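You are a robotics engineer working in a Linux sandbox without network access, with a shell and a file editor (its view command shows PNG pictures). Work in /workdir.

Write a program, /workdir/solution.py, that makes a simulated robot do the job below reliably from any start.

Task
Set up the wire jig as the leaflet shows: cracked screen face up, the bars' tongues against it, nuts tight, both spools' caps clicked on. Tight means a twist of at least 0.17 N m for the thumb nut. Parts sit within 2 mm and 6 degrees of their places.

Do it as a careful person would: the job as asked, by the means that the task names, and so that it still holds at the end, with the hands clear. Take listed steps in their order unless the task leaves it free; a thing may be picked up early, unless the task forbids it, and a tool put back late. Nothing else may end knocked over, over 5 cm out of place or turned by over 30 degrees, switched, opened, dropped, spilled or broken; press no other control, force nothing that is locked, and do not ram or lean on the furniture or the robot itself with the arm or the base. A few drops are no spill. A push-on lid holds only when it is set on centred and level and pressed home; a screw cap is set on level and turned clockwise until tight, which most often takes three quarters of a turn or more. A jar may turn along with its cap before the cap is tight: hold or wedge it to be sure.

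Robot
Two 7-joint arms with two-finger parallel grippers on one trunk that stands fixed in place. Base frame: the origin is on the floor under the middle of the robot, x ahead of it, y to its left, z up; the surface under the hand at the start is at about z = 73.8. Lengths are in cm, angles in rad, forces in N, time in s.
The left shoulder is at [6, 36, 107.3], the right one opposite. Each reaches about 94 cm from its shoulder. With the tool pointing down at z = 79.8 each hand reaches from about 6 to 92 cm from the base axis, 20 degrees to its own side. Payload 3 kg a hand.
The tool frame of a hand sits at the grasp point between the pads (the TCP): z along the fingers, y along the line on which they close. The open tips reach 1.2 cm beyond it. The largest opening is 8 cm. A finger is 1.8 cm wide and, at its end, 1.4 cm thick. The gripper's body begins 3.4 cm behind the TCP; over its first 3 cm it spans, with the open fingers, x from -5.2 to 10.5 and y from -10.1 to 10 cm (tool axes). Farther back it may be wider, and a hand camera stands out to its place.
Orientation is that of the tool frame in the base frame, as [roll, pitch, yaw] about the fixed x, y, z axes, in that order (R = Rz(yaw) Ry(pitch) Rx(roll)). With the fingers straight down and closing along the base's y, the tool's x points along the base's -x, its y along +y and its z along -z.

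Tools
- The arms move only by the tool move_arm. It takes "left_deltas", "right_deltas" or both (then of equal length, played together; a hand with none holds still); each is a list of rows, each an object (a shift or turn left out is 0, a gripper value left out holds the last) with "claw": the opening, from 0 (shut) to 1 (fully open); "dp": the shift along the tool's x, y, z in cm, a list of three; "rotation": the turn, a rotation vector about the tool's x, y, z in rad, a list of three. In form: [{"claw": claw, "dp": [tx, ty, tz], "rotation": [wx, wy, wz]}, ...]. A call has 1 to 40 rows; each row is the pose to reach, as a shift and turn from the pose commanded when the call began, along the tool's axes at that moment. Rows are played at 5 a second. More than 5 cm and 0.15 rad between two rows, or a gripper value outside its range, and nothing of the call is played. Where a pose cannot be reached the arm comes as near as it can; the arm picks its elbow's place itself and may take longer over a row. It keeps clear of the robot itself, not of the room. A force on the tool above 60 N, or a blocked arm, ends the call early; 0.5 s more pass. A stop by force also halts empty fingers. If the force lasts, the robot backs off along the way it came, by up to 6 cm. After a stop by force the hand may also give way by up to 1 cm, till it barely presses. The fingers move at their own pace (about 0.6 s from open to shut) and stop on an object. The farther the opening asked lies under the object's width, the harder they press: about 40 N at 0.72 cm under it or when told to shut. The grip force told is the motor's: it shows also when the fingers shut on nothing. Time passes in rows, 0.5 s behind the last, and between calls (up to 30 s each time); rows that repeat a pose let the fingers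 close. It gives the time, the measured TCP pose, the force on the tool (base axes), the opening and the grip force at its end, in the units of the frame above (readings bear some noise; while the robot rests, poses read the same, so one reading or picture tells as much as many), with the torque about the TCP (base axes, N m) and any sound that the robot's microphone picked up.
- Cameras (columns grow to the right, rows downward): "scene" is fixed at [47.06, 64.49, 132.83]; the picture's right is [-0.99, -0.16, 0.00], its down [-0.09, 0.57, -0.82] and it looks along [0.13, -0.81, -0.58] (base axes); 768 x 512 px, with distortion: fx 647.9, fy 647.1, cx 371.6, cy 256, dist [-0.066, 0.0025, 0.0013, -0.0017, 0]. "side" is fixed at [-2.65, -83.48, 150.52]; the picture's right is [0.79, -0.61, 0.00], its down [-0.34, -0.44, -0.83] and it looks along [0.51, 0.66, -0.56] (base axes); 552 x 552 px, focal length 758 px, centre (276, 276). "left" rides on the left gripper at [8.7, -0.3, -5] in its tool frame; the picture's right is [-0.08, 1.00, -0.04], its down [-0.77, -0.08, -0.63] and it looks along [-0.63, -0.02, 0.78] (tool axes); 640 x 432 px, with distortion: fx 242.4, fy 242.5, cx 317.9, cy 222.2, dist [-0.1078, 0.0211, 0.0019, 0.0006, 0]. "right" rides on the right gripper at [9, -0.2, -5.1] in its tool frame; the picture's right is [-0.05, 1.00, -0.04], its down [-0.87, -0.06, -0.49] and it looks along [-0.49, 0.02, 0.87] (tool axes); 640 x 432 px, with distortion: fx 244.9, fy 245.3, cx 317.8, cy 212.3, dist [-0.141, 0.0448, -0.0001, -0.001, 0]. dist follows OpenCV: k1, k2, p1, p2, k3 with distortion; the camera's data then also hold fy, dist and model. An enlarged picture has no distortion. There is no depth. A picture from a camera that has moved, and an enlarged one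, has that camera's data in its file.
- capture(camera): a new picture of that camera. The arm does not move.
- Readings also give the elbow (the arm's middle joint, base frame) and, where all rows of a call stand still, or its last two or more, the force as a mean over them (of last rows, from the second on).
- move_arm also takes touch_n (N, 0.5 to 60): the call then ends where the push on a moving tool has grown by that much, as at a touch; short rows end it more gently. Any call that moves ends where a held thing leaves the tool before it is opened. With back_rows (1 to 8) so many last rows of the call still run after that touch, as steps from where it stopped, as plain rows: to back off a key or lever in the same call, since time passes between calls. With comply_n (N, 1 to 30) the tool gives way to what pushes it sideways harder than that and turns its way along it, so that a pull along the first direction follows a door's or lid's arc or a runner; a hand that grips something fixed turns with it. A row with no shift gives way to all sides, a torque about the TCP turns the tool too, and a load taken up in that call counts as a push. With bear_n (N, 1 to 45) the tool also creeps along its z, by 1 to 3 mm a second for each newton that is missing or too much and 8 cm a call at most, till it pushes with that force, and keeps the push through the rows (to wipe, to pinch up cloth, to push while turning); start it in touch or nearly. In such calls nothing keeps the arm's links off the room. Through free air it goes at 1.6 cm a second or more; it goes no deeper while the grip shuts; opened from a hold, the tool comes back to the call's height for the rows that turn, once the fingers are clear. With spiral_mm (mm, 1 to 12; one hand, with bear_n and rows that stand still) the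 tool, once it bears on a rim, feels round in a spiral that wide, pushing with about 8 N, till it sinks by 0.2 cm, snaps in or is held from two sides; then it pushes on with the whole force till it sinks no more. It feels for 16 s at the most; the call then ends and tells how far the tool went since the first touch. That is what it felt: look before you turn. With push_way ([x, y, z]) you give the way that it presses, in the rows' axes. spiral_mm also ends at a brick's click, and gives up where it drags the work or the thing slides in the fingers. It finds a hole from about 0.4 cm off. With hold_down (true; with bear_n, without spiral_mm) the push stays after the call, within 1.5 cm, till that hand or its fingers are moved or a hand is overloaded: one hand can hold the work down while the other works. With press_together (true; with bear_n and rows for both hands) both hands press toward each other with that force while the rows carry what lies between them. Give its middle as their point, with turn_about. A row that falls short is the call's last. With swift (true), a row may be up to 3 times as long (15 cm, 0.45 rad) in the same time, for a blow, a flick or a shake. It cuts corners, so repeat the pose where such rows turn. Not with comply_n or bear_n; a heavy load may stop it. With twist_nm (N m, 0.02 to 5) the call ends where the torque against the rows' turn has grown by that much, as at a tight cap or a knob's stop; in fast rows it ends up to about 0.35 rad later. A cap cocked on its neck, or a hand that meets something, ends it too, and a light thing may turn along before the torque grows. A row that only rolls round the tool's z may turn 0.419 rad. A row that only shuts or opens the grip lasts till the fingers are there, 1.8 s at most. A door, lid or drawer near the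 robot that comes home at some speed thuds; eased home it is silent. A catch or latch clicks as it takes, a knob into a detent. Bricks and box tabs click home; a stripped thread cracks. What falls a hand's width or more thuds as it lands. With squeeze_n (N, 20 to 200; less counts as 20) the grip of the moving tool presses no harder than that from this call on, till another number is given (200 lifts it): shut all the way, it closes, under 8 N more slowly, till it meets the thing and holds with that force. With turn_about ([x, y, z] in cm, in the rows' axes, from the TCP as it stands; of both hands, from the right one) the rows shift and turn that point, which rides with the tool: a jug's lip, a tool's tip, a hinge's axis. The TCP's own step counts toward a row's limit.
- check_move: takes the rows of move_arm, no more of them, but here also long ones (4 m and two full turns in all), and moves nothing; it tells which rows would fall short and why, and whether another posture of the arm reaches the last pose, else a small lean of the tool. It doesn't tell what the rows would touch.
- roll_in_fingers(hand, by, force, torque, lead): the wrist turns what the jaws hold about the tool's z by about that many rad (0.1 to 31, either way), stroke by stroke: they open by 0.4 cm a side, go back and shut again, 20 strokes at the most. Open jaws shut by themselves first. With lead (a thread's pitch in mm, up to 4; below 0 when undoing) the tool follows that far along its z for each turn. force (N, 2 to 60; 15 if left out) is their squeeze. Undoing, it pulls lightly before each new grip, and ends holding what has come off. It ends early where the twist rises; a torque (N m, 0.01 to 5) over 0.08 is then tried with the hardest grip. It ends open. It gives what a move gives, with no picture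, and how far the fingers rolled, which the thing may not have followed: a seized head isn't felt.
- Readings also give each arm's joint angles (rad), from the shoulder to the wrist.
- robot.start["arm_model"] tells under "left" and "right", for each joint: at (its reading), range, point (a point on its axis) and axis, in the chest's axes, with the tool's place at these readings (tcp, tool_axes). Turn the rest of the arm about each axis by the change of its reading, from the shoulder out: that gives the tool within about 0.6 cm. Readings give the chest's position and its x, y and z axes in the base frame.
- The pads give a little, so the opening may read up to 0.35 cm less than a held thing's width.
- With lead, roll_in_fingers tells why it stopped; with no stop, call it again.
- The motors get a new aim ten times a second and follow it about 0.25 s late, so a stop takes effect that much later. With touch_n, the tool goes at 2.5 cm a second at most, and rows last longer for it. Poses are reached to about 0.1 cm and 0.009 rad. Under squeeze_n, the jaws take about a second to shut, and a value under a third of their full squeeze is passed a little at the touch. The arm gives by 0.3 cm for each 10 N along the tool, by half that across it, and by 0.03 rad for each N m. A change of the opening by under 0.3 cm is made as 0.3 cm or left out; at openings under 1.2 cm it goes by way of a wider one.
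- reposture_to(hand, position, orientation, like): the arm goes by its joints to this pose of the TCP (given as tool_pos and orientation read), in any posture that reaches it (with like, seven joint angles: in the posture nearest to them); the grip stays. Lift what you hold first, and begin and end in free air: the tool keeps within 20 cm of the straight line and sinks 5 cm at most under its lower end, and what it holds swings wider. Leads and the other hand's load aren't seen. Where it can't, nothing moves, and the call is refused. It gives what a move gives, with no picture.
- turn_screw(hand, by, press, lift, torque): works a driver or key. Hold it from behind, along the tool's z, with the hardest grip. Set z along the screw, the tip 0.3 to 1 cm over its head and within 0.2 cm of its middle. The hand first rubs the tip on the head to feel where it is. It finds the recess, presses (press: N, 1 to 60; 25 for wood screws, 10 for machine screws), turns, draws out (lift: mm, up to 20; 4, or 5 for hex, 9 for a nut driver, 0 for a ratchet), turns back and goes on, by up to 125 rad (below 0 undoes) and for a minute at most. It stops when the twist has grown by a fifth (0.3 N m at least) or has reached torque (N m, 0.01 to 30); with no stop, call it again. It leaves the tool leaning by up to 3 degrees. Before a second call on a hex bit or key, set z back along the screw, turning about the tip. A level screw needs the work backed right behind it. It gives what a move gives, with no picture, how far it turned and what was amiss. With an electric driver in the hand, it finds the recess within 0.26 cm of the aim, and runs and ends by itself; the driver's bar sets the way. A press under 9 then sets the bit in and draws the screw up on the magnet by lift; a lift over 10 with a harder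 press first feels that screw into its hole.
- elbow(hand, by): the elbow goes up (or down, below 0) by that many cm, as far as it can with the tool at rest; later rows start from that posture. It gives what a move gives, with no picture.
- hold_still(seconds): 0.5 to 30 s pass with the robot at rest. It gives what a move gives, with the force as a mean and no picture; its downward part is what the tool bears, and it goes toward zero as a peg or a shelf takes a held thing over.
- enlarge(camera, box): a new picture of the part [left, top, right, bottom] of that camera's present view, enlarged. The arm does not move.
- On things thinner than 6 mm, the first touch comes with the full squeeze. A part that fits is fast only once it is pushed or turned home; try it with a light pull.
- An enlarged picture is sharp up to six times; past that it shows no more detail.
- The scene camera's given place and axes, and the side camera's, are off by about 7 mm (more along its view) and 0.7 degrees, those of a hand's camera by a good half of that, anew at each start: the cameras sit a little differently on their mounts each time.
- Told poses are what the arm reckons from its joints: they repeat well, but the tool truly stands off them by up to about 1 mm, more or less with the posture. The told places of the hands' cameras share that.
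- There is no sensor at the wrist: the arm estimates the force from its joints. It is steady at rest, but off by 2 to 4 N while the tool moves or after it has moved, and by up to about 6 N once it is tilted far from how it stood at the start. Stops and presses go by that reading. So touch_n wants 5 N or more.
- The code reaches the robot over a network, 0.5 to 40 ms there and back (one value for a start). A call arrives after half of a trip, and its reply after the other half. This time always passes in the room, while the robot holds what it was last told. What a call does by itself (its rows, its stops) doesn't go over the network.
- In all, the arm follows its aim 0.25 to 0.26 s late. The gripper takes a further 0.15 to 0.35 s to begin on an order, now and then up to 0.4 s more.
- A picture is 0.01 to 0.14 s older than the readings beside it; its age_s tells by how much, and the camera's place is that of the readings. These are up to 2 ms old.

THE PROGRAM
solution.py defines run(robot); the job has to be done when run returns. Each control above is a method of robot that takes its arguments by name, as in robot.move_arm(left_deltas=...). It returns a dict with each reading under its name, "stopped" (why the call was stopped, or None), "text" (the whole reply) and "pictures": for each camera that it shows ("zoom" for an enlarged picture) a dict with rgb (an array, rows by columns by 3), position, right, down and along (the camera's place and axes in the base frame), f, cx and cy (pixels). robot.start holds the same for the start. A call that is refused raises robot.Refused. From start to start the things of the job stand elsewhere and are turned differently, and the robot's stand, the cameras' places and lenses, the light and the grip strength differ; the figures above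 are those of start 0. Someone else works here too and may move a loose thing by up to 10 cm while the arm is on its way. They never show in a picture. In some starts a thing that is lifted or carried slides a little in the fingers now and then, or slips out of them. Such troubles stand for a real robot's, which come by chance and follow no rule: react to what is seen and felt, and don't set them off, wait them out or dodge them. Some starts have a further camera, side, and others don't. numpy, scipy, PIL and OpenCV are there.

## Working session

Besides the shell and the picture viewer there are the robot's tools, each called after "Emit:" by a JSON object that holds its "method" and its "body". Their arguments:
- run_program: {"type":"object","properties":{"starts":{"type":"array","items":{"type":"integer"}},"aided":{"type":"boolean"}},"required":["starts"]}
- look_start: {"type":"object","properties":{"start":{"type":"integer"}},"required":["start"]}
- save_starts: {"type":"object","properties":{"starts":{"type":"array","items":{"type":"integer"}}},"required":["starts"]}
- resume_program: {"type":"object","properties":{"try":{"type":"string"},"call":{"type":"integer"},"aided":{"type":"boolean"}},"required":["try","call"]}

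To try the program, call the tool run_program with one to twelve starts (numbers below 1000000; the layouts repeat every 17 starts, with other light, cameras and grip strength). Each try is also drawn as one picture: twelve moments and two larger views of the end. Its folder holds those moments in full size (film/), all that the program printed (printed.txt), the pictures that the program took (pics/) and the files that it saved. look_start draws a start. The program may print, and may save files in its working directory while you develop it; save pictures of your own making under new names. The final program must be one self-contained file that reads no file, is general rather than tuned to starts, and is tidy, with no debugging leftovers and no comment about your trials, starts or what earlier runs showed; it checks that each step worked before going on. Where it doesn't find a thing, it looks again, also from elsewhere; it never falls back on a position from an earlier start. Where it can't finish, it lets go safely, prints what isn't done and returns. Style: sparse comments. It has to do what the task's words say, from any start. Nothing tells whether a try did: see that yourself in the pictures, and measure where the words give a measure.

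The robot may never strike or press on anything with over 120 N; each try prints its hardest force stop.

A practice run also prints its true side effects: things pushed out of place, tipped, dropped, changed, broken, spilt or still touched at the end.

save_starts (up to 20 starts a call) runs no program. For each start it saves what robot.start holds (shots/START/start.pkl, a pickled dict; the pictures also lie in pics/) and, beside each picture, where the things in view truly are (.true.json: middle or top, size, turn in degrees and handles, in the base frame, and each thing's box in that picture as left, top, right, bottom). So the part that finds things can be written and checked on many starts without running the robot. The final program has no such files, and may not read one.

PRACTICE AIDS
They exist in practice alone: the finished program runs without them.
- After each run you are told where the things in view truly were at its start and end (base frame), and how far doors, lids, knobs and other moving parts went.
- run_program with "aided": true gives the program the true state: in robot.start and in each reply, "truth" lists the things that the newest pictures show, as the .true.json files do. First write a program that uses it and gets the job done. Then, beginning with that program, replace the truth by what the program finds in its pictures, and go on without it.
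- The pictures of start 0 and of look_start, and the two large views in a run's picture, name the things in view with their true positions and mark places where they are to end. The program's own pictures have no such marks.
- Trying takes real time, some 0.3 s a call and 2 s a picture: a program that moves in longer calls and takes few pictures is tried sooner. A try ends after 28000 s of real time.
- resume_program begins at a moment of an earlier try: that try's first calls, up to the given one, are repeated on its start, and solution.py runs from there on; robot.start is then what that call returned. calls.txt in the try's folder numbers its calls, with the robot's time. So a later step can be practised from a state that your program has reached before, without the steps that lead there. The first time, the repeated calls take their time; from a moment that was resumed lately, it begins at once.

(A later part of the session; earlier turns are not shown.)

View /workdir/tmp/a.png

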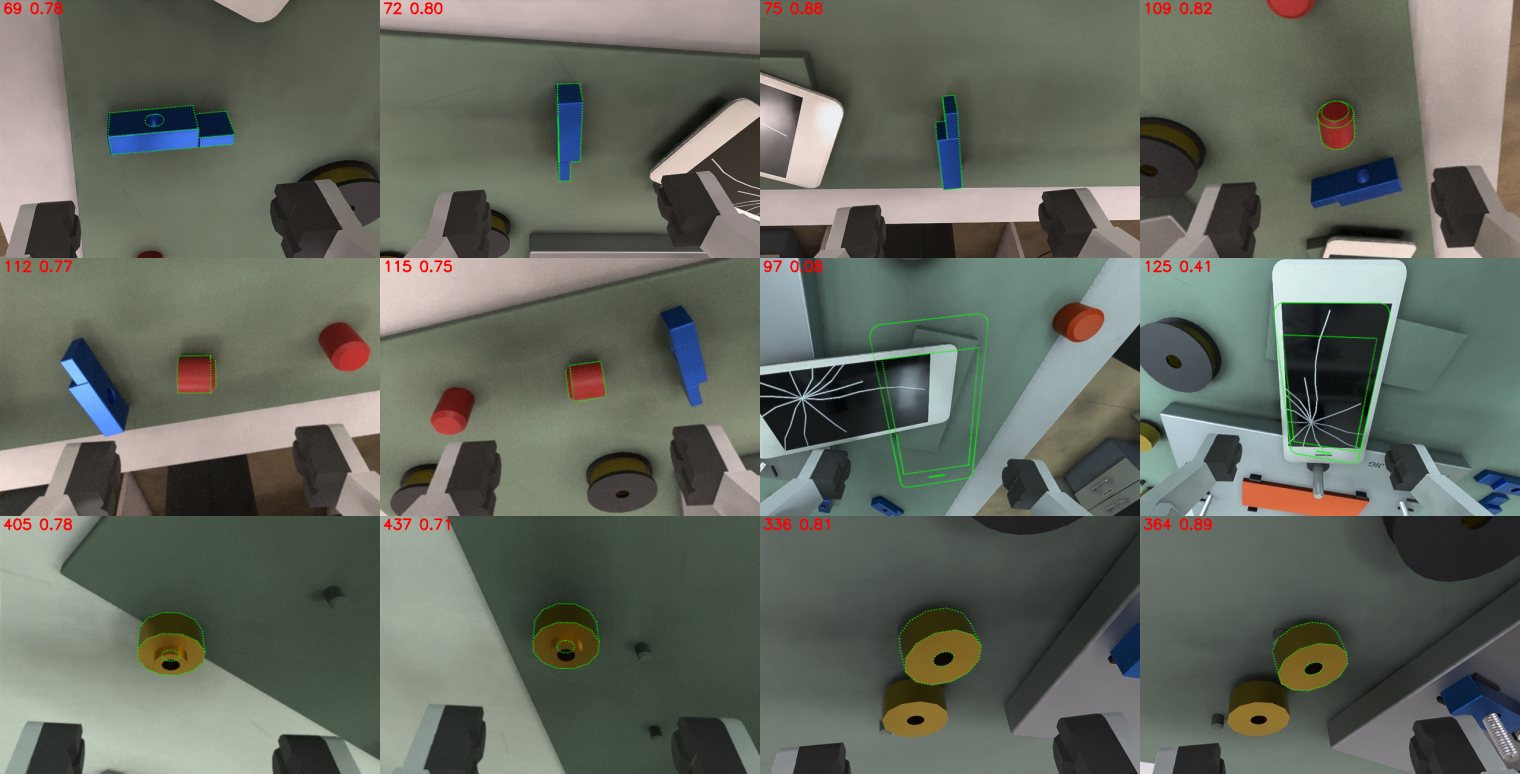

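```bash
cd /workdir && ls && ls src dev tools old old/v2 && wc -l src/* && cat src/a_geom.py src/b_models.py
```

```text
__pycache__
dev
old
pics
runs
shots
solution.py
src
start0
tmp
tools
dev:
full.py
hooks.py
r1.py
r2.py
x1.py
x2.py
x3.py
x4.py
x5.py
x6.py

old:
c_vision_v1.py
e1.py
e2.py
e3.py
e4.py
e5.py
exp_base.py
v2
x1.py

old/v2:
a_geom.py
b_models.py
c_vision.py
d_arm.py
e_scene.py
f_plan.py
g_job.py

src:
a_geom.py
b_models.py
c_vision.py
d_arm.py
e_scene.py
f_plan.py
g_job.py

tools:
ba.py
build.sh
lib.py
log.sh
mont.py
multi.py
show.py
sub.py
truths.py
  163 src/a_geom.py
  111 src/b_models.py
  247 src/c_vision.py
  211 src/d_arm.py
  203 src/e_scene.py
  142 src/f_plan.py
  392 src/g_job.py
 1469 total
"""Sets up the wire jig: screen, four bars, four nuts, two spools, two caps.

Lengths are in cm. A pose is a 4 x 4 matrix. Things are located by fitting the
edges of simple solid models to enlarged pictures of the hand cameras.
"""
from collections import namedtuple
from contextlib import suppress
from itertools import cycle

import cv2
import numpy as np
from scipy.ndimage import gaussian_filter1d
from scipy.spatial.transform import Rotation

UP = np.array([0.0, 0.0, 1.0])
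DOWN = np.diag([-1.0, 1.0, -1.0])
DEG = np.pi / 180
norm = np.linalg.norm
inv = np.linalg.inv


# ---------------------------------------------------------------- geometry

def rot(vector):
    return cv2.Rodrigues(np.array(vector, float))[0]


def rotvec(matrix):
    return Rotation.from_matrix(matrix[:3, :3]).as_rotvec()


def pose(position=(0, 0, 0), axes=np.eye(3)):
    T = np.eye(4)
    T[:3, :3], T[:3, 3] = axes, position
    return T


def flat(position, yaw=0.0):
    return pose(position, rot([0, 0, yaw]))


def shifted(T, shift):
    return pose(shift) @ T


def nudged(T, change):
    return pose(T[:3, 3] + change[:3], rot(change[3:6]) @ T[:3, :3])


def apply(T, points):
    return np.asarray(points, float) @ T[:3, :3].T + T[:3, 3]


def unit(v):
    return v / np.maximum(norm(v, axis=-1, keepdims=True), 1e-9)


def wrap(angle, around=0.0, period=2 * np.pi):
    return around + (angle - around + period / 2) % period - period / 2


def levelled(T):
    return flat(T[:3, 3], yaw_of(T))


def yaw_of(T):
    return np.arctan2(T[1, 0], T[0, 0])


def slope_of(T):
    return np.arccos(np.clip(T[2, 2], -1, 1))


def swing(a, b):
    """The shortest rotation vector that takes direction a to b."""
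    axis = np.cross(a, b)
    return unit(axis) * np.arctan2(norm(axis), np.dot(a, b))


def tool_axes(yaw, pitch=0.0):
    """Fingers down, turned by yaw and pitched about the line on which they close."""
    return rot([0, 0, yaw]) @ DOWN @ rot([0, pitch, 0])


def yaw_and_lean(T):
    lean = swing(-UP, T[:3, 2])
    return yaw_of(rot(-lean) @ T[:3, :3] @ DOWN), lean


class Prism:
    """An upright convex solid. tone names how it stands out; None only hides."""

    halo = 0.04

    def __init__(self, outline, low, high, tone=None, creases=False):
        outline = np.asarray(outline, float)
        n = len(outline)
        self.face, self.tone, self.creases, self.solid = outline, tone, creases, high > low
        self.corners = np.vstack([np.c_[outline, np.full(n, z)] for z in (low, high)])
        run = np.roll(outline, -1, 0) - outline
        sides = unit(np.c_[run[:, 1], -run[:, 0], np.zeros(n)])
        self.normals = np.vstack([sides, -UP, UP])
        self.offsets = np.r_[(sides[:, :2] * outline).sum(1), -low, high]

    def scaled(self, scale, shift=0.0):
        corners = self.corners * scale + shift
        return Prism(corners[:len(corners) // 2, :2], corners[0, 2], corners[-1, 2], self.tone, self.creases)

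    def distance(self, points):
        return (points @ self.normals.T - self.offsets).max(1).min()

    def edges(self, eye):
        """Rows of (corner, corner, is on the outline) for the edges that face the eye."""
        facing = self.normals @ eye > self.offsets
        side, bottom, top = facing[:-2], facing[-2], facing[-1]
        n = len(side)
        i = np.arange(n)
        j = (i + 1) % n
        if not self.solid:
            groups = [(i, j, i < n, 1)]
        else:
            groups = [(i + n, j + n, side != top, 1), (i, j, side != bottom, 1),
                      (i, i + n, side != np.roll(side, 1), 1),
                      (i + n, j + n, side & top & self.creases, 0), (i, j, side & bottom & self.creases, 0)]
        return np.vstack([np.c_[a[m], b[m], np.full(m.sum(), rim)] for a, b, m, rim in groups])

    def hides(self, points, eye, margin):
        start = points @ self.normals.T - self.offsets
        start[:, :-2] -= margin
        start[:, -2:] += 1e-3
        rate = (eye - points) @ self.normals.T
        t = -start / np.where(np.abs(rate) < 1e-9, 1e-9, rate)
        enters = np.where(rate < 0, t, 0).max(1).clip(0)
        return enters < np.where(rate >= 0, t, 1).min(1)


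def lattice(xs, ys, zs):
    return np.array(np.meshgrid(xs, ys, zs)).reshape(3, -1).T


def box(x, y, half_x, half_y):
    return [x, y] + np.array([[-1, -1], [1, -1], [1, 1], [-1, 1]]) * [half_x, half_y]


def divided(outline, pieces):
    return np.hstack(np.linspace(outline, np.roll(outline, -1, 0), pieces, endpoint=False)).reshape(-1, 2)


def patch(T, half_x, half_y):
    return apply(T, np.c_[box(0, 0, half_x, half_y), np.zeros(4)])


def disc(x, y, radius, sides=32):
    a = np.arange(sides) * 2 * np.pi / sides
    return np.c_[x + radius * np.cos(a), y + radius * np.sin(a)]


def rounded(half_x, half_y, radius):
    arc = np.linspace(np.pi, 1.5 * np.pi, 6)
    return np.vstack([c + radius * np.c_[np.cos(arc + k * np.pi / 2), np.sin(arc + k * np.pi / 2)]
                      for k, c in enumerate(box(0, 0, half_x - radius, half_y - radius))])


# ---------------------------------------------------------------- the things
# Sizes are nominal; the common scale of the kit is measured at each start.
# The plate's frame lies on its top face, x to the robot's right, y away from it.

STUD_X, STUD_Y, SPINDLE_Y = 8.932, 2.232, 6.013
PLATE_HALF, PLATE_THICK, MAT_THICK = (11.38, 8.28), 1.38, 0.56
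PAD_HALF, PAD_TOP, COLLAR_TOP, STUD_TOP, SPINDLE_TOP = (5.728, 2.234), 0.37, 0.29, 2.5, 2.56
CAP_SEAT = 1.56
MAT_MIDDLE, MAT_HALF = (0.0, -6.1), (30.0, 15.5)
RISER_Y, RISER_HALF, RISER_HEIGHT = -15.3, (4.3, 2.1), 0.72
BAR_TAIL, BAR_STEP, BAR_TIP, BAR_HALF = 1.725, 1.525, 2.845, 0.67


def plate_solids():
    solids = [Prism(divided(box(0, 0, PLATE_HALF[0] - 0.02, PLATE_HALF[1] - 0.02), 4), 0, 0, "any"),
              Prism(box(0, 0, *PLATE_HALF), -PLATE_THICK, -0.01),
              Prism(box(0, 0, *PAD_HALF), 0, PAD_TOP, "red", True)]
    for b in (-1, 1):
        solids += [Prism(disc(0, b * SPINDLE_Y, 0.87), 0, COLLAR_TOP, "dark"),
                   Prism(disc(0, b * SPINDLE_Y, 0.366, 16), COLLAR_TOP, SPINDLE_TOP - 0.1, "any")]
        for a in (-1, 1):
            solids += [Prism(box(a * 4.66, b * 2.959, 0.465, 0.089), 0, 0.505, "dark"),
                       Prism(disc(a * STUD_X, b * STUD_Y, 0.281, 16), 0, STUD_TOP - 0.1, "any")]
            solids += [Prism(box(a * 9.709, b * STUD_Y + rib, 0.751, 0.09), 0, 0.215, "dark")
                       for rib in (-0.825, 0.825)]
    return solids


def bore(radius, *heights, tone="dark"):
    return [Prism(disc(0, 0, radius, 20), z, z, tone) for z in heights]


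SOLIDS = {
    "plate": plate_solids(),
    "mat": [Prism(box(*MAT_MIDDLE, *MAT_HALF), -MAT_THICK, 0), Prism(box(0, 0, 99, 99), -9, -MAT_THICK),
            Prism(box(0, RISER_Y, *RISER_HALF), 0, RISER_HEIGHT)],
    "screen": [Prism(rounded(6.016, 2.816, 0.59), 0.26, 0.26, "any"),
               Prism(rounded(6.016, 2.816, 0.59), 0, 0.25),
               Prism(box(0, 0, 4.424, 2.457), 0.26, 0.26, "dark"),
               Prism(box(-5.172, 0, 0.066, 0.578), 0.26, 0.26, "dark")],
    "bar": [Prism(box((BAR_STEP - BAR_TAIL) / 2, 0, (BAR_STEP + BAR_TAIL) / 2, BAR_HALF), 0, 0.95, "blue", True),
            Prism(box((BAR_TIP + BAR_STEP) / 2, 0, (BAR_TIP - BAR_STEP) / 2, BAR_HALF), 0, 0.51, "blue", True),
            *bore(0.355, 0, 0.95)],
    "nut": [Prism(disc(0, 0, 1.218, 24)[1::2], 0.385, 1.36, "brass", True),
            Prism(disc(0, 0, 0.56, 20), 0, 0.385, "any", True),
            *bore(0.319, 0, 1.36)],
    "spool": [Prism(disc(0, 0, 2.04), 1.07, 1.26, "any", True),
              Prism(disc(0, 0, 2.04), 0, 0.19, "any"),
              Prism(disc(0, 0, 1.85), 0.19, 1.07),
              *bore(0.408, 0, 1.26, tone="any")],
    "cap": [Prism(disc(0, 0, 0.776), 0, 1.353, "red", True),
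            Prism(disc(0, 0, 0.57), 1.353, 1.55),
            Prism(disc(0, 0, 0.583), 1.553, 1.553, "any"),
            *bore(0.38, 0)],
}

RED, BRASS, BLUE = (-35, 28), (29, 72), (185, 255)

# waist: height at which it is gripped; bite: how far the fingertips go below that; flats: turn between grips;
# symmetry: turn that looks alike; proud: how high it may stand over its seat before it is fastened.
Kind = namedtuple("Kind", "name hues width height radius waist bite flats symmetry squeeze proud")
SCREEN = Kind("screen", None, 5.63, 0.26, 6.5, 0.13, 0.25, 180, 360, 20, 0.0)
BAR = Kind("bar", BLUE, 1.34, 0.95, 2.9, 0.475, 0.115, 180, 360, 40, 0.0)
NUT = Kind("nut", BRASS, 2.353, 1.36, 1.22, 0.85, 0.4, 30, 30, 30, 0.8)
SPOOL = Kind("spool", BRASS, 4.08, 1.26, 2.04, 0.63, 0.48, 15, 15, 30, 0.0)
CAP = Kind("cap", RED, 1.55, 1.55, 0.78, 0.75, 0.3, 15, 15, 20, 0.17)
KINDS = (SCREEN, BAR, NUT, SPOOL, CAP)
SURE = 0.6


class Part:
    """score is the share of its edges that were seen; below SURE it is only a hint of where to look."""

    def __init__(self, kind, place, score=1.0):
        self.kind, self.pose, self.score = kind, place, score

    @property
    def middle(self):
        return apply(self.pose, middle_of(self.kind))


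def middle_of(kind):
    return np.array([(BAR_TIP - BAR_TAIL) / 2 * (kind is BAR), 0, kind.height / 2])


def best_of(parts):
    return max(parts, key=lambda part: part.score)


class Seat:
    """Where a part belongs, in the plate's frame; lead_in is the post's length above it."""

    def __init__(self, kind, label, position, yaw, top, scale):
        self.kind, self.label = kind, f"{label} {kind.name}"
        self.pose = flat(scale * np.array(position), yaw)
        self.lead_in = scale * (top - position[2])
        self.filled = self.done = False


def seats_in_order(scale):
    studs = [(f"{row} {end}", a * STUD_X, b * STUD_Y) for end, a in (("left", -1), ("right", 1))
             for row, b in (("far", 1), ("near", -1))]
    spindles = [("far", SPINDLE_Y), ("near", -SPINDLE_Y)]
    seats = [(SCREEN, "cracked", (0, 0, PAD_TOP), 0, 0.6)]
    seats += [(BAR, label, (x, y, 0), np.pi * (x > 0), STUD_TOP) for label, x, y in studs]
    seats += [(NUT, label, (x, y, BAR.height), 0, STUD_TOP) for label, x, y in studs]
    seats += [(SPOOL, label, (0, y, COLLAR_TOP), 0, SPINDLE_TOP) for label, y in spindles]
    seats += [(CAP, label, (0, y, CAP_SEAT), 0, SPINDLE_TOP) for label, y in spindles]
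    return [Seat(*seat, scale) for seat in seats]
```

```bash
cd /workdir && cat src/c_vision.py src/d_arm.py
```

```text
# ---------------------------------------------------------------- vision

GAMMA = 2.2
TONES = {"red": (1, -0.6, -0.4), "blue": (-0.8, -0.2, 1), "brass": (0.8, 0.2, -1),
         "dark": (-0.33, -0.34, -0.33), "any": (0, 0, 0)}


def hued(rgb, hues, chroma):
    hsv = cv2.cvtColor(rgb / 255, cv2.COLOR_RGB2HSV)
    return ((hsv[..., 0] - hues[0]) % 360 <= hues[1] - hues[0]) & (hsv[..., 1] > chroma)


def camera_pose(picture):
    axes = np.c_[picture["right"], picture["down"], picture["along"]]
    return pose(picture["position"], rot(rotvec(axes)))


class Shot:
    """An enlarged, undistorted picture from a hand camera."""

    def __init__(self, picture, arm):
        self.rgb = np.asarray(picture["rgb"], np.float32)
        self.f = picture["f"]
        self.centre = np.array([picture["cx"], picture["cy"]]) - 0.5
        self.size = np.array(self.rgb.shape[1::-1])
        self.told = shifted(camera_pose(picture), arm.offset)
        self.camera = self.told @ arm.camera_error
        self.tool = self.told @ inv(arm.mount)
        self.fingers, self.white = finger_solids(arm.gap), arm.white

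    def project(self, points):
        return points[..., :2] / np.maximum(points[..., 2:], 0.5) * self.f + self.centre

    def pixels(self, points):
        return self.project(apply(inv(self.camera), points))

    def at_height(self, point, height):
        """The point of that height on the same line of sight."""
        eye = self.camera[:3, 3]
        return eye + (point - eye) * (height - eye[2]) / (point[2] - eye[2])

    def inside(self, pixels, border=4):
        return ((pixels > border) & (pixels < self.size - 1 - border)).all(-1)

    def colours(self, pixels):
        pixels = pixels.astype(np.float32)
        return cv2.remap(self.rgb, pixels[..., 0], pixels[..., 1], cv2.INTER_LINEAR,
                         borderMode=cv2.BORDER_REPLICATE)


class Edges:
    """Points on a model's visible edges, each paired with the picture's edge near it."""

    def __init__(self, solids, T, shot, reach, blockers=()):
        self.shot = shot
        view = inv(shot.camera) @ T
        self.points, self.normals, tones, owner = self.sample(solids, view, T, blockers)
        self.share = np.minimum(1, 100 / np.bincount(owner)[owner])
        self.reach = max(2.0, reach * shot.f / max(norm(view[:3, 3]), 8))
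        self.found, self.weight = shot.project(apply(view, self.points)), np.zeros(len(tones))
        if len(tones):
            self.search(tones)

    def sample(self, solids, view, T, blockers):
        shot, eye, rows = self.shot, inv(view)[:3, 3], [np.zeros((0, 9))]
        spacing = np.clip(0.1 * shot.f / norm(eye), 2, 6)
        for index, solid in enumerate(solids):
            edges, corners = solid.edges(eye), apply(view, solid.corners)
            edges = edges[(corners[edges[:, :2], 2] > 1).all(1)]
            if not solid.tone or not len(edges):
                continue
            uv = shot.project(corners)
            run = uv[edges[:, 1]] - uv[edges[:, 0]]
            lengths = norm(run, axis=1)
            ends = np.cumsum(lengths)
            along = np.arange(spacing / 2, ends[-1], spacing)
            e = np.searchsorted(ends, along)
            t = ((ends[e] - along) / lengths[e])[:, None]
            points = solid.corners[edges[e, 0]] * t + solid.corners[edges[e, 1]] * (1 - t)
            pixels = shot.project(apply(view, points))
            normals = unit(run[e][:, ::-1] * [1, -1])
            normals *= np.sign(((pixels - uv.mean(0)) * normals).sum(1))[:, None]
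            rows.append(np.c_[points, normals, edges[e, 2:] * np.array(TONES[solid.tone]),
                              np.full(len(e), index)][shot.inside(pixels)])
        rows = np.vstack(rows)
        for index, solid in enumerate(solids):
            if solid.solid:
                rows = rows[(rows[:, 8] == index) | ~solid.hides(rows[:, :3], eye, 0.02)]
        for place, others in [(shot.tool, shot.fingers), *blockers]:
            local = inv(place) @ T
            for solid in others:
                if solid.solid:
                    rows = rows[~solid.hides(apply(local, rows[:, :3]), apply(local, eye), solid.halo)]
        return rows[:, :3], rows[:, 3:5], rows[:, 5:8], rows[:, 8].astype(int)

    def search(self, tones):
        step = max(0.5, self.reach / 30)
        offsets = np.arange(-self.reach - 3, self.reach + 3.01, step)
        line = self.found[:, None] + offsets[:, None] * self.normals[:, None]
        tangent = (self.normals[:, ::-1] * [1, -1])[:, None]
        profile = np.mean([self.shot.colours(line + k * tangent) for k in range(-2, 3)], 0)
        slope = gaussian_filter1d(profile, 1.6, axis=1, order=1)
        contrast = 8 * slope / (gaussian_filter1d(profile, 4, axis=1) + 15)
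        strength = np.where(tones.any(1)[:, None], -(contrast * tones[:, None]).sum(2),
                            0.58 * norm(contrast, axis=2) - 0.03)
        nearness = np.exp(-0.5 * (offsets / self.reach) ** 2) * (np.abs(offsets) <= self.reach)
        rows, best = np.arange(len(tones)), (strength * nearness).argmax(1)
        self.weight = np.clip((strength[rows, best] - 0.04) / 0.12, 0, 1)
        steep = norm(gaussian_filter1d(profile ** GAMMA, 1.6, axis=1, order=1), axis=2)
        best = np.where(np.abs(np.arange(len(offsets)) - best[:, None]) <= 3, steep, 0).argmax(1)
        best = best.clip(1, len(offsets) - 2)
        a, b, c = (steep[rows, best + k] for k in (-1, 0, 1))
        shift = offsets[best] + step * np.clip(0.5 * (a - c) / np.minimum(a - 2 * b + c, -1e-6), -1, 1)
        self.found = self.found + shift[:, None] * self.normals

    def misses(self, view):
        return ((self.shot.project(apply(view, self.points)) - self.found) * self.normals).sum(1)


def solve(edges, views, x, spread):
    """One robust least-squares step for x, which has the given prior spread about zero."""
    def misses(x):
        return np.concatenate([e.misses(view) for e, view in zip(edges, views(x))])

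    noise = np.concatenate([np.full(len(e.weight), max(0.7, e.reach / 4)) for e in edges])
    trust = np.concatenate([e.weight * e.share * min(1, 15 / (1 + e.weight @ e.share)) for e in edges]) / noise ** 2
    r = misses(x)
    J = np.array([misses(x + 1e-5 * axis) - r for axis in np.eye(len(x))]).T / 1e-5
    stiffness, step = 1 / np.square(spread), np.zeros(len(x))
    for slack in (4, 3, 2, 1.5, 1.5, 1.5):
        w = trust / (1 + ((r + J @ step) / (slack * noise)) ** 2) ** 2
        step = -np.linalg.solve(J.T @ (J * w[:, None]) + np.diag(stiffness), J.T @ (w * r) + stiffness * x)
    return x + step


def fit(solids, guess, shot, spread, reaches, blockers=(), axes=np.eye(3)):
    """The pose that lays the model on the picture, and the share of its edges that agree.

    spread is the uncertainty of the guess in shift and turn, along the given axes.
    """
    def moved(x):
        return nudged(guess, np.r_[axes @ x[:3], axes @ x[3:]])

    def narrow_down(reaches):
        x = np.zeros(6)
        for reach in reaches:
            edges = Edges(solids, moved(x), shot, reach, blockers)
            if edges.weight.sum() < 8:
                return guess, 0.0
            x = solve([edges], lambda x: [to_camera @ moved(x)], x, spread)
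        agree = np.abs(edges.misses(to_camera @ moved(x))) < max(0.8, edges.reach / 3)
        return moved(x), float(np.average(edges.weight * agree, weights=edges.share))

    to_camera = inv(shot.camera)
    return max(narrow_down(reaches), narrow_down(reaches[-3:]), key=lambda result: result[1])


class TopView:
    """A shot redrawn from straight above, on a level plane round the origin of a frame."""

    def __init__(self, shot, frame, half, cell):
        self.frame, self.half, self.cell, self.eye = frame, np.asarray(half, float), cell, shot.camera[:3, 3]
        x, y = np.meshgrid(*(np.arange(-h, h, cell) for h in self.half))
        self.points = apply(frame, np.dstack([x, y, 0 * x]))
        pixels = shot.pixels(self.points)
        self.seen = shot.inside(pixels, 0)
        self.rgb = cv2.GaussianBlur(shot.colours(pixels), (0, 0), 0.9) / shot.white

    def outlines(self, shapes, angles, threshold):
        """Poses at which the picture's edges follow these flat shapes, the best first."""
        levels = np.log(self.rgb + 15)
        slope = cv2.Sobel(levels, -1, 1, 0) + 1j * cv2.Sobel(levels, -1, 0, 1)
        field = self.seen * (slope ** 2).sum(2) / ((np.abs(slope) ** 2).sum(2) + 0.05)
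        half = int(max(norm(shape, axis=1).max() for shape in shapes) / self.cell) + 4
        runs = np.vstack([np.roll(shape, -1, 0) - shape for shape in shapes]) @ [1, 1j]
        marks = [(start + run * t, run) for start, run in zip(np.vstack(shapes) @ [1, 1j], runs)
                 for t in np.arange(0, 1, 0.5 * self.cell / abs(run))]
        scores = []
        for angle in angles:
            spots, ways = np.array(marks).T * np.exp(1j * angle)
            spots = np.round(spots / self.cell) + half * (1 + 1j)
            kernel = np.zeros((2 * half + 1,) * 2, complex)
            np.add.at(kernel, (spots.imag.astype(int), spots.real.astype(int)), -(ways / abs(ways)) ** 2)
            scores.append(sum(cv2.filter2D(part(field).astype(np.float32), -1, part(kernel) / len(marks))
                              for part in (np.real, np.imag)))
        best = np.max(scores, 0)
        rows, columns = np.nonzero((best == cv2.dilate(best, np.ones((11, 11)))) & (best > threshold))
        order = np.argsort(-best[rows, columns])
        return [self.place(c, r, angles[np.argmax([s[r, c] for s in scores])])
                for r, c in zip(rows[order], columns[order])]

    def blobs(self, hues, known):
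        """Poses of the patches of this colour that the known things do not explain, the largest first."""
        mask = self.seen & hued(self.rgb, hues, 0.35)
        for place, solids in known:
            to_local = inv(place)
            for solid in solids:
                mask[mask] = ~solid.hides(apply(to_local, self.points[mask] - 0.3 * (self.eye - self.points[mask])),
                                          apply(to_local, self.eye), 0.1)
        mask = cv2.morphologyEx(mask.astype(np.uint8), cv2.MORPH_OPEN, np.ones((5, 5)))
        contours = cv2.findContours(mask, cv2.RETR_EXTERNAL, cv2.CHAIN_APPROX_NONE)[0]
        boxes = [cv2.minAreaRect(c) for c in sorted(contours, key=cv2.contourArea, reverse=True)
                 if 0.8 < cv2.contourArea(c) * self.cell ** 2 < 25]
        return [self.place(*middle, angle * DEG + np.pi / 2 * (sides[0] < sides[1])) for middle, sides, angle in boxes]

    def place(self, column, row, angle=0.0):
        return self.frame @ flat(np.r_[np.array([column, row]) * self.cell - self.half, 0], angle)


def find_plate(shot, solids, guess, doubt, blockers=()):
    """The plate's pose, found by its outline round the guess, whose height is known to within doubt."""
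    best, best_score = None, 0.45
    for lift in (0, -doubt, doubt):
        top = TopView(shot, shifted(guess, lift * UP), (42, 36), 0.4)
        for spot in top.outlines([solids[0].face], np.arange(-45, 45, 2) * DEG, 0.15)[:3]:
            T, score = fit(solids, spot, shot, (1, 1, doubt, 0.01, 0.01, 0.1), (0.8, 0.8, 0.4, 0.2, 0.1), blockers)
            if score > best_score:
                best, best_score = T, score
            if best_score > 0.7:
                return best
    return best


def calibrate(shots, places, height, known_scale=None):
    """The camera's error, the plate's pose and the kit's scale, from shots of the plate."""
    guess = flat([*places[0][:2, 3], height], yaw_of(places[0]))

    def unpack(x):
        return nudged(np.eye(4), x[:6]), nudged(guess, np.r_[x[6:9], 0, 0, x[9]]), (known_scale or 1) + x[10]

    def views(x):
        error, plate, scale = unpack(x)
        return [inv(shot.told @ error) @ plate @ np.diag([scale, scale, scale, 1]) for shot in shots]

    edges, x = [Edges(SOLIDS["plate"], place, shot, 0.1) for shot, place in zip(shots, places)], np.zeros(11)
    for reach in (60, 20, 6, 3, 3):
        for e in edges:
            e.reach = reach
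        x = solve(edges, views, x, [1, 1, 2, 0.02, 0.02, 0.02, 3, 3, 0.001, 0.1, 1e-5 if known_scale else 0.1])
    return unpack(x)


def white_of(shots, places):
    """The camera's colour cast, from the grey face of the plate."""
    spots = lattice([-4, -2, 2, 4, 6], [-5, 5, 7], [0])
    grey = np.median(np.hstack([s.colours(s.pixels(apply(T, spots))[None]) for s, T in zip(shots, places)])[0], 0)
    return grey / grey.mean()
# ---------------------------------------------------------------- the arms

TIP, FINGER_HALF, FINGER_THICK, FULL_GAP = 1.24, 0.9, 1.4, 8.0
WRIST_BACK, WRIST_ASIDE, ARM_LENGTH = 20.7, 8.8, 71.9
ROLL_RANGE = 2.86
UPRIGHT = [0.0, -0.5, 0.0, 2.6, 0.0, 1.05, 0.0]


class Trouble(Exception):
    """A step did not go as it should."""


def finger_solids(gap):
    solids = []
    for side in (-1, 1):
        solids += [Prism(box(0, side * (gap + FINGER_THICK) / 2, FINGER_HALF, FINGER_THICK / 2), -0.7, TIP),
                   Prism(box(0, side * (gap / 2 + 1.6), 1.05, 1.0), -3.4, -0.7)]
    return solids


FINGER_POINTS = np.vstack([lattice(np.linspace(-0.6, 0.6, 4), np.linspace(0, FINGER_THICK, 5), [TIP]),
                           lattice(np.linspace(-0.9, 0.9, 5), np.linspace(0, FINGER_THICK, 5), [0.9, 0.2, -0.5]),
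                           lattice(np.linspace(-1, 1, 5), [1.0, 1.5, 1.9], [-1.4]),
                           lattice(np.linspace(-1, 1, 5), [1.5, 2.0, 2.5], [-2.3])])
BODY_POINTS = np.vstack([lattice(np.linspace(-2, 2, 7), np.linspace(-10.2, 10.2, 35), [-3.4]),
                         lattice([-3.2, 3.2], np.linspace(-10.4, 10.4, 9), [-7, -10]),
                         lattice(np.linspace(-5.3, -2.6, 5), np.linspace(-1.8, 1.8, 7), [-4.0]),
                         lattice(np.linspace(7.5, 11.5, 7), np.linspace(-2, 2, 7), [-4.3]),
                         lattice([-6, 6], [-6, 6], [-13, -20, -27])])


def hand_points(gap):
    finger = FINGER_POINTS + [0, gap / 2, 0]
    return np.vstack([finger, finger * [1, -1, 1], BODY_POINTS])


class Arm:
    def __init__(self, robot, readings, hand):
        self.robot, self.readings, self.hand = robot, readings, hand
        self.side = 1 if hand == "left" else -1
        self.shoulder = np.array([6.0, 36.0 * self.side, 0.0]) + readings["chest position"]
        self.offset = np.zeros(3)
        self.lens = robot.start.get("pictures", {}).get(hand) or robot.capture(camera=hand)["pictures"][hand]
        self.mount = inv(self.tool) @ camera_pose(self.lens)
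        self.camera_error, self.white = np.eye(4), np.ones(3, np.float32)
        self.aim, self.moved, self.sounds = self.tool, False, ""

    @property
    def tool(self):
        axes = Rotation.from_euler("xyz", self.readings[self.hand + "_orientation"]).as_matrix()
        return pose(self.offset + self.readings[self.hand + "_tool_pos"], axes)

    @property
    def gap(self):
        return self.readings[self.hand + "_finger_gap"]

    @property
    def grips_something(self):
        return self.gap > 0.4 and self.readings[self.hand + "_gripper_force"] > 5

    @property
    def force(self):
        return np.array(self.readings[self.hand + "_ft_force"])

    @property
    def twist(self):
        return self.readings[self.hand + "_torque"][2]

    @property
    def joints(self):
        return np.array(self.readings[self.hand + "_joint angles"])

    @property
    def wrist(self):
        """The last joint's angle from the middle of its range, counter-clockwise from above."""
        return self.side * (self.joints[6] + np.pi / 4)

    def bearing(self, position):
        x, y = position[:2] - self.shoulder[:2]
        return np.arctan2(y, x)

    def easy_yaw(self, position):
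        """The tool's yaw with the last joint in the middle of its range."""
        return self.bearing(position) - self.side * np.pi / 4

    def roll(self, T):
        return wrap(yaw_and_lean(T)[0] - self.easy_yaw(T[:3, 3]))

    def slack(self, T):
        """How much farther the arm could stretch at this pose."""
        v = T[:3, 3] - WRIST_BACK * T[:3, 2] - self.shoulder
        along = v @ T[:3, 2]
        return ARM_LENGTH - np.hypot(along, np.sqrt(v @ v - along ** 2) - WRIST_ASIDE)

    def within_reach(self, T, slack=1.5):
        while self.slack(T) < slack:
            T = shifted(T, 0.5 * unit((self.shoulder - T[:3, 3]) * [1, 1, 0]))
        return T

    def call(self, control, **arguments):
        try:
            reply = getattr(self.robot, control)(**arguments)
        except self.robot.Refused as refusal:
            raise Trouble(f"{control} was refused: {refusal}") from refusal
        self.readings.update(reply)
        self.moved = control != "hold_still"
        self.sounds += str(reply.get("heard", ""))
        return reply

    def play(self, poses, gap=None, **options):
        """Runs through the poses, one a row; gap is one opening or one for each row."""
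        gaps = gap if isinstance(gap, list) else [gap] * len(poses)
        for first in range(0, len(poses), 40):
            rows = []
            for T, opening in zip(poses[first:first + 40], gaps[first:]):
                change = inv(self.aim) @ T
                rows.append({"dp": change[:3, 3].tolist(), "rotation": rotvec(change).tolist()})
                if opening is not None:
                    rows[-1]["claw"] = float(np.clip(opening / FULL_GAP, 0, 1))
            reply = self.call("move_arm", **{self.hand + "_deltas": rows}, **options)
            self.aim = T
            if reply["stopped"] or "out of reach" in reply["text"]:
                self.aim = self.tool
                return False
        return True

    def path(self, goals, step=4.0, turn=0.14):
        """Rows through the goals that keep the last joint inside its range."""
        position = self.aim[:3, 3]
        yaw, lean = yaw_and_lean(self.aim)
        yaw = wrap(yaw, self.easy_yaw(position) + self.wrist)
        state, poses = np.r_[position, lean, yaw], []
        for goal in goals:
            yaw, lean = yaw_and_lean(goal)
            change = np.r_[goal[:3, 3], lean, wrap(yaw, self.easy_yaw(goal[:3, 3]))] - state
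            count = int(max(norm(change[:3]) / step, (norm(change[3:6]) + abs(change[6])) / turn)) + 1
            for _ in range(count):
                state = state + change / count
                poses.append(pose(state[:3], rot(state[3:6]) @ tool_axes(state[6])))
        return poses

    def move(self, *goals, gap=None, step=4.0):
        """A move through free air."""
        if not self.play(self.path(goals, step), gap):
            raise Trouble(f"the {self.hand} arm did not get through ({self.readings['stopped'] or 'out of reach'})")
        miss = self.miss(self.aim)
        self.aim = nudged(self.aim, miss * (0.4 if norm(miss[:3]) < 0.2 else 1))

    def rise(self, height):
        self.move(self.within_reach(shifted(self.aim, max(0, height - self.aim[2, 3]) * UP), 0.3))

    def park(self):
        goal = pose([40, 48 * self.side, 108], DOWN)
        if norm(self.miss(goal)[:3]) > 3:
            with suppress(Trouble):
                self.rise(102)
            self.move(goal)

    def straighten(self):
        """Brings the elbow back up if it has wandered to the side."""
        if np.abs(self.joints[[0, 2]]).max() > 1.2:
            self.park()
            self.call("reposture_to", hand=self.hand, position=self.readings[self.hand + "_tool_pos"],
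                      orientation=self.readings[self.hand + "_orientation"], like=UPRIGHT)
            self.aim = self.tool

    def feel(self, goal, force=8.0, step=0.2, via=()):
        """Goes down to the goal or to a touch; returns how far above the goal the tool stopped."""
        if not self.play(self.path([*via, goal], step), touch_n=force) and norm(self.miss(goal)[:2]) < 0.2:
            self.aim = shifted(goal, self.miss(goal)[2] * UP)
        return self.miss(goal)[2]

    def straddle(self, goal, gap):
        """Lowers the open fingers round a thing; the force reading may stop that once for nothing."""
        self.move(shifted(goal, 2 * UP), gap=gap)
        if all(self.feel(goal, 8, 0.4) > 0.25 for _ in range(2)):
            raise Trouble("the fingers met something on their way down")

    def spiral(self):
        """Feels round under a light push until the held part sinks onto its post."""
        self.play([self.aim] * 2, bear_n=8, spiral_mm=3, push_way=(-self.aim[2, :3]).tolist())
        self.aim = self.tool

    def spin(self, angle, pace=0.4, **options):
        """Rolls the tool, clockwise as seen from the wrist; returns False if that was stopped."""
        turns = np.linspace(0, angle, int(abs(angle) / pace) + 2)[1:]
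        return self.play([self.aim @ flat((0, 0, 0), turn) for turn in turns], **options)

    def set_gap(self, gap, **options):
        self.play([self.aim] * 2, gap, **options)

    def miss(self, goal):
        return np.r_[self.tool[:3, 3] - goal[:3, 3], rotvec(self.tool @ inv(goal))]

    def look(self, points):
        """An enlarged picture that takes in these points, as far as the camera sees them."""
        if self.moved:
            self.call("hold_still", seconds=0.5)
        lens = self.lens
        size = np.array(np.shape(lens["rgb"])[1::-1])
        local = apply(inv(self.tool @ self.mount @ self.camera_error), points)
        xy = (local[:, :2] / np.maximum(local[:, 2:], 1)).clip(-1.5, 1.5)
        r2 = (xy ** 2).sum(1, keepdims=True).clip(0, 2)
        k1, k2 = lens.get("dist", (0, 0))[:2]
        pixels = (xy * (1 + k1 * r2 + k2 * r2 ** 2) * lens["f"] + [lens["cx"], lens["cy"]]).clip(0, size)
        half = np.maximum(np.ptp(pixels, axis=0), size / 6) / 2
        middle = ((pixels.min(0) + pixels.max(0)) / 2).clip(half, size - half)
        window = [int(round(v)) for v in (*(middle - half), *(middle + half))]
        return Shot(self.robot.enlarge(camera=self.hand, box=window)["pictures"]["zoom"], self)
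```

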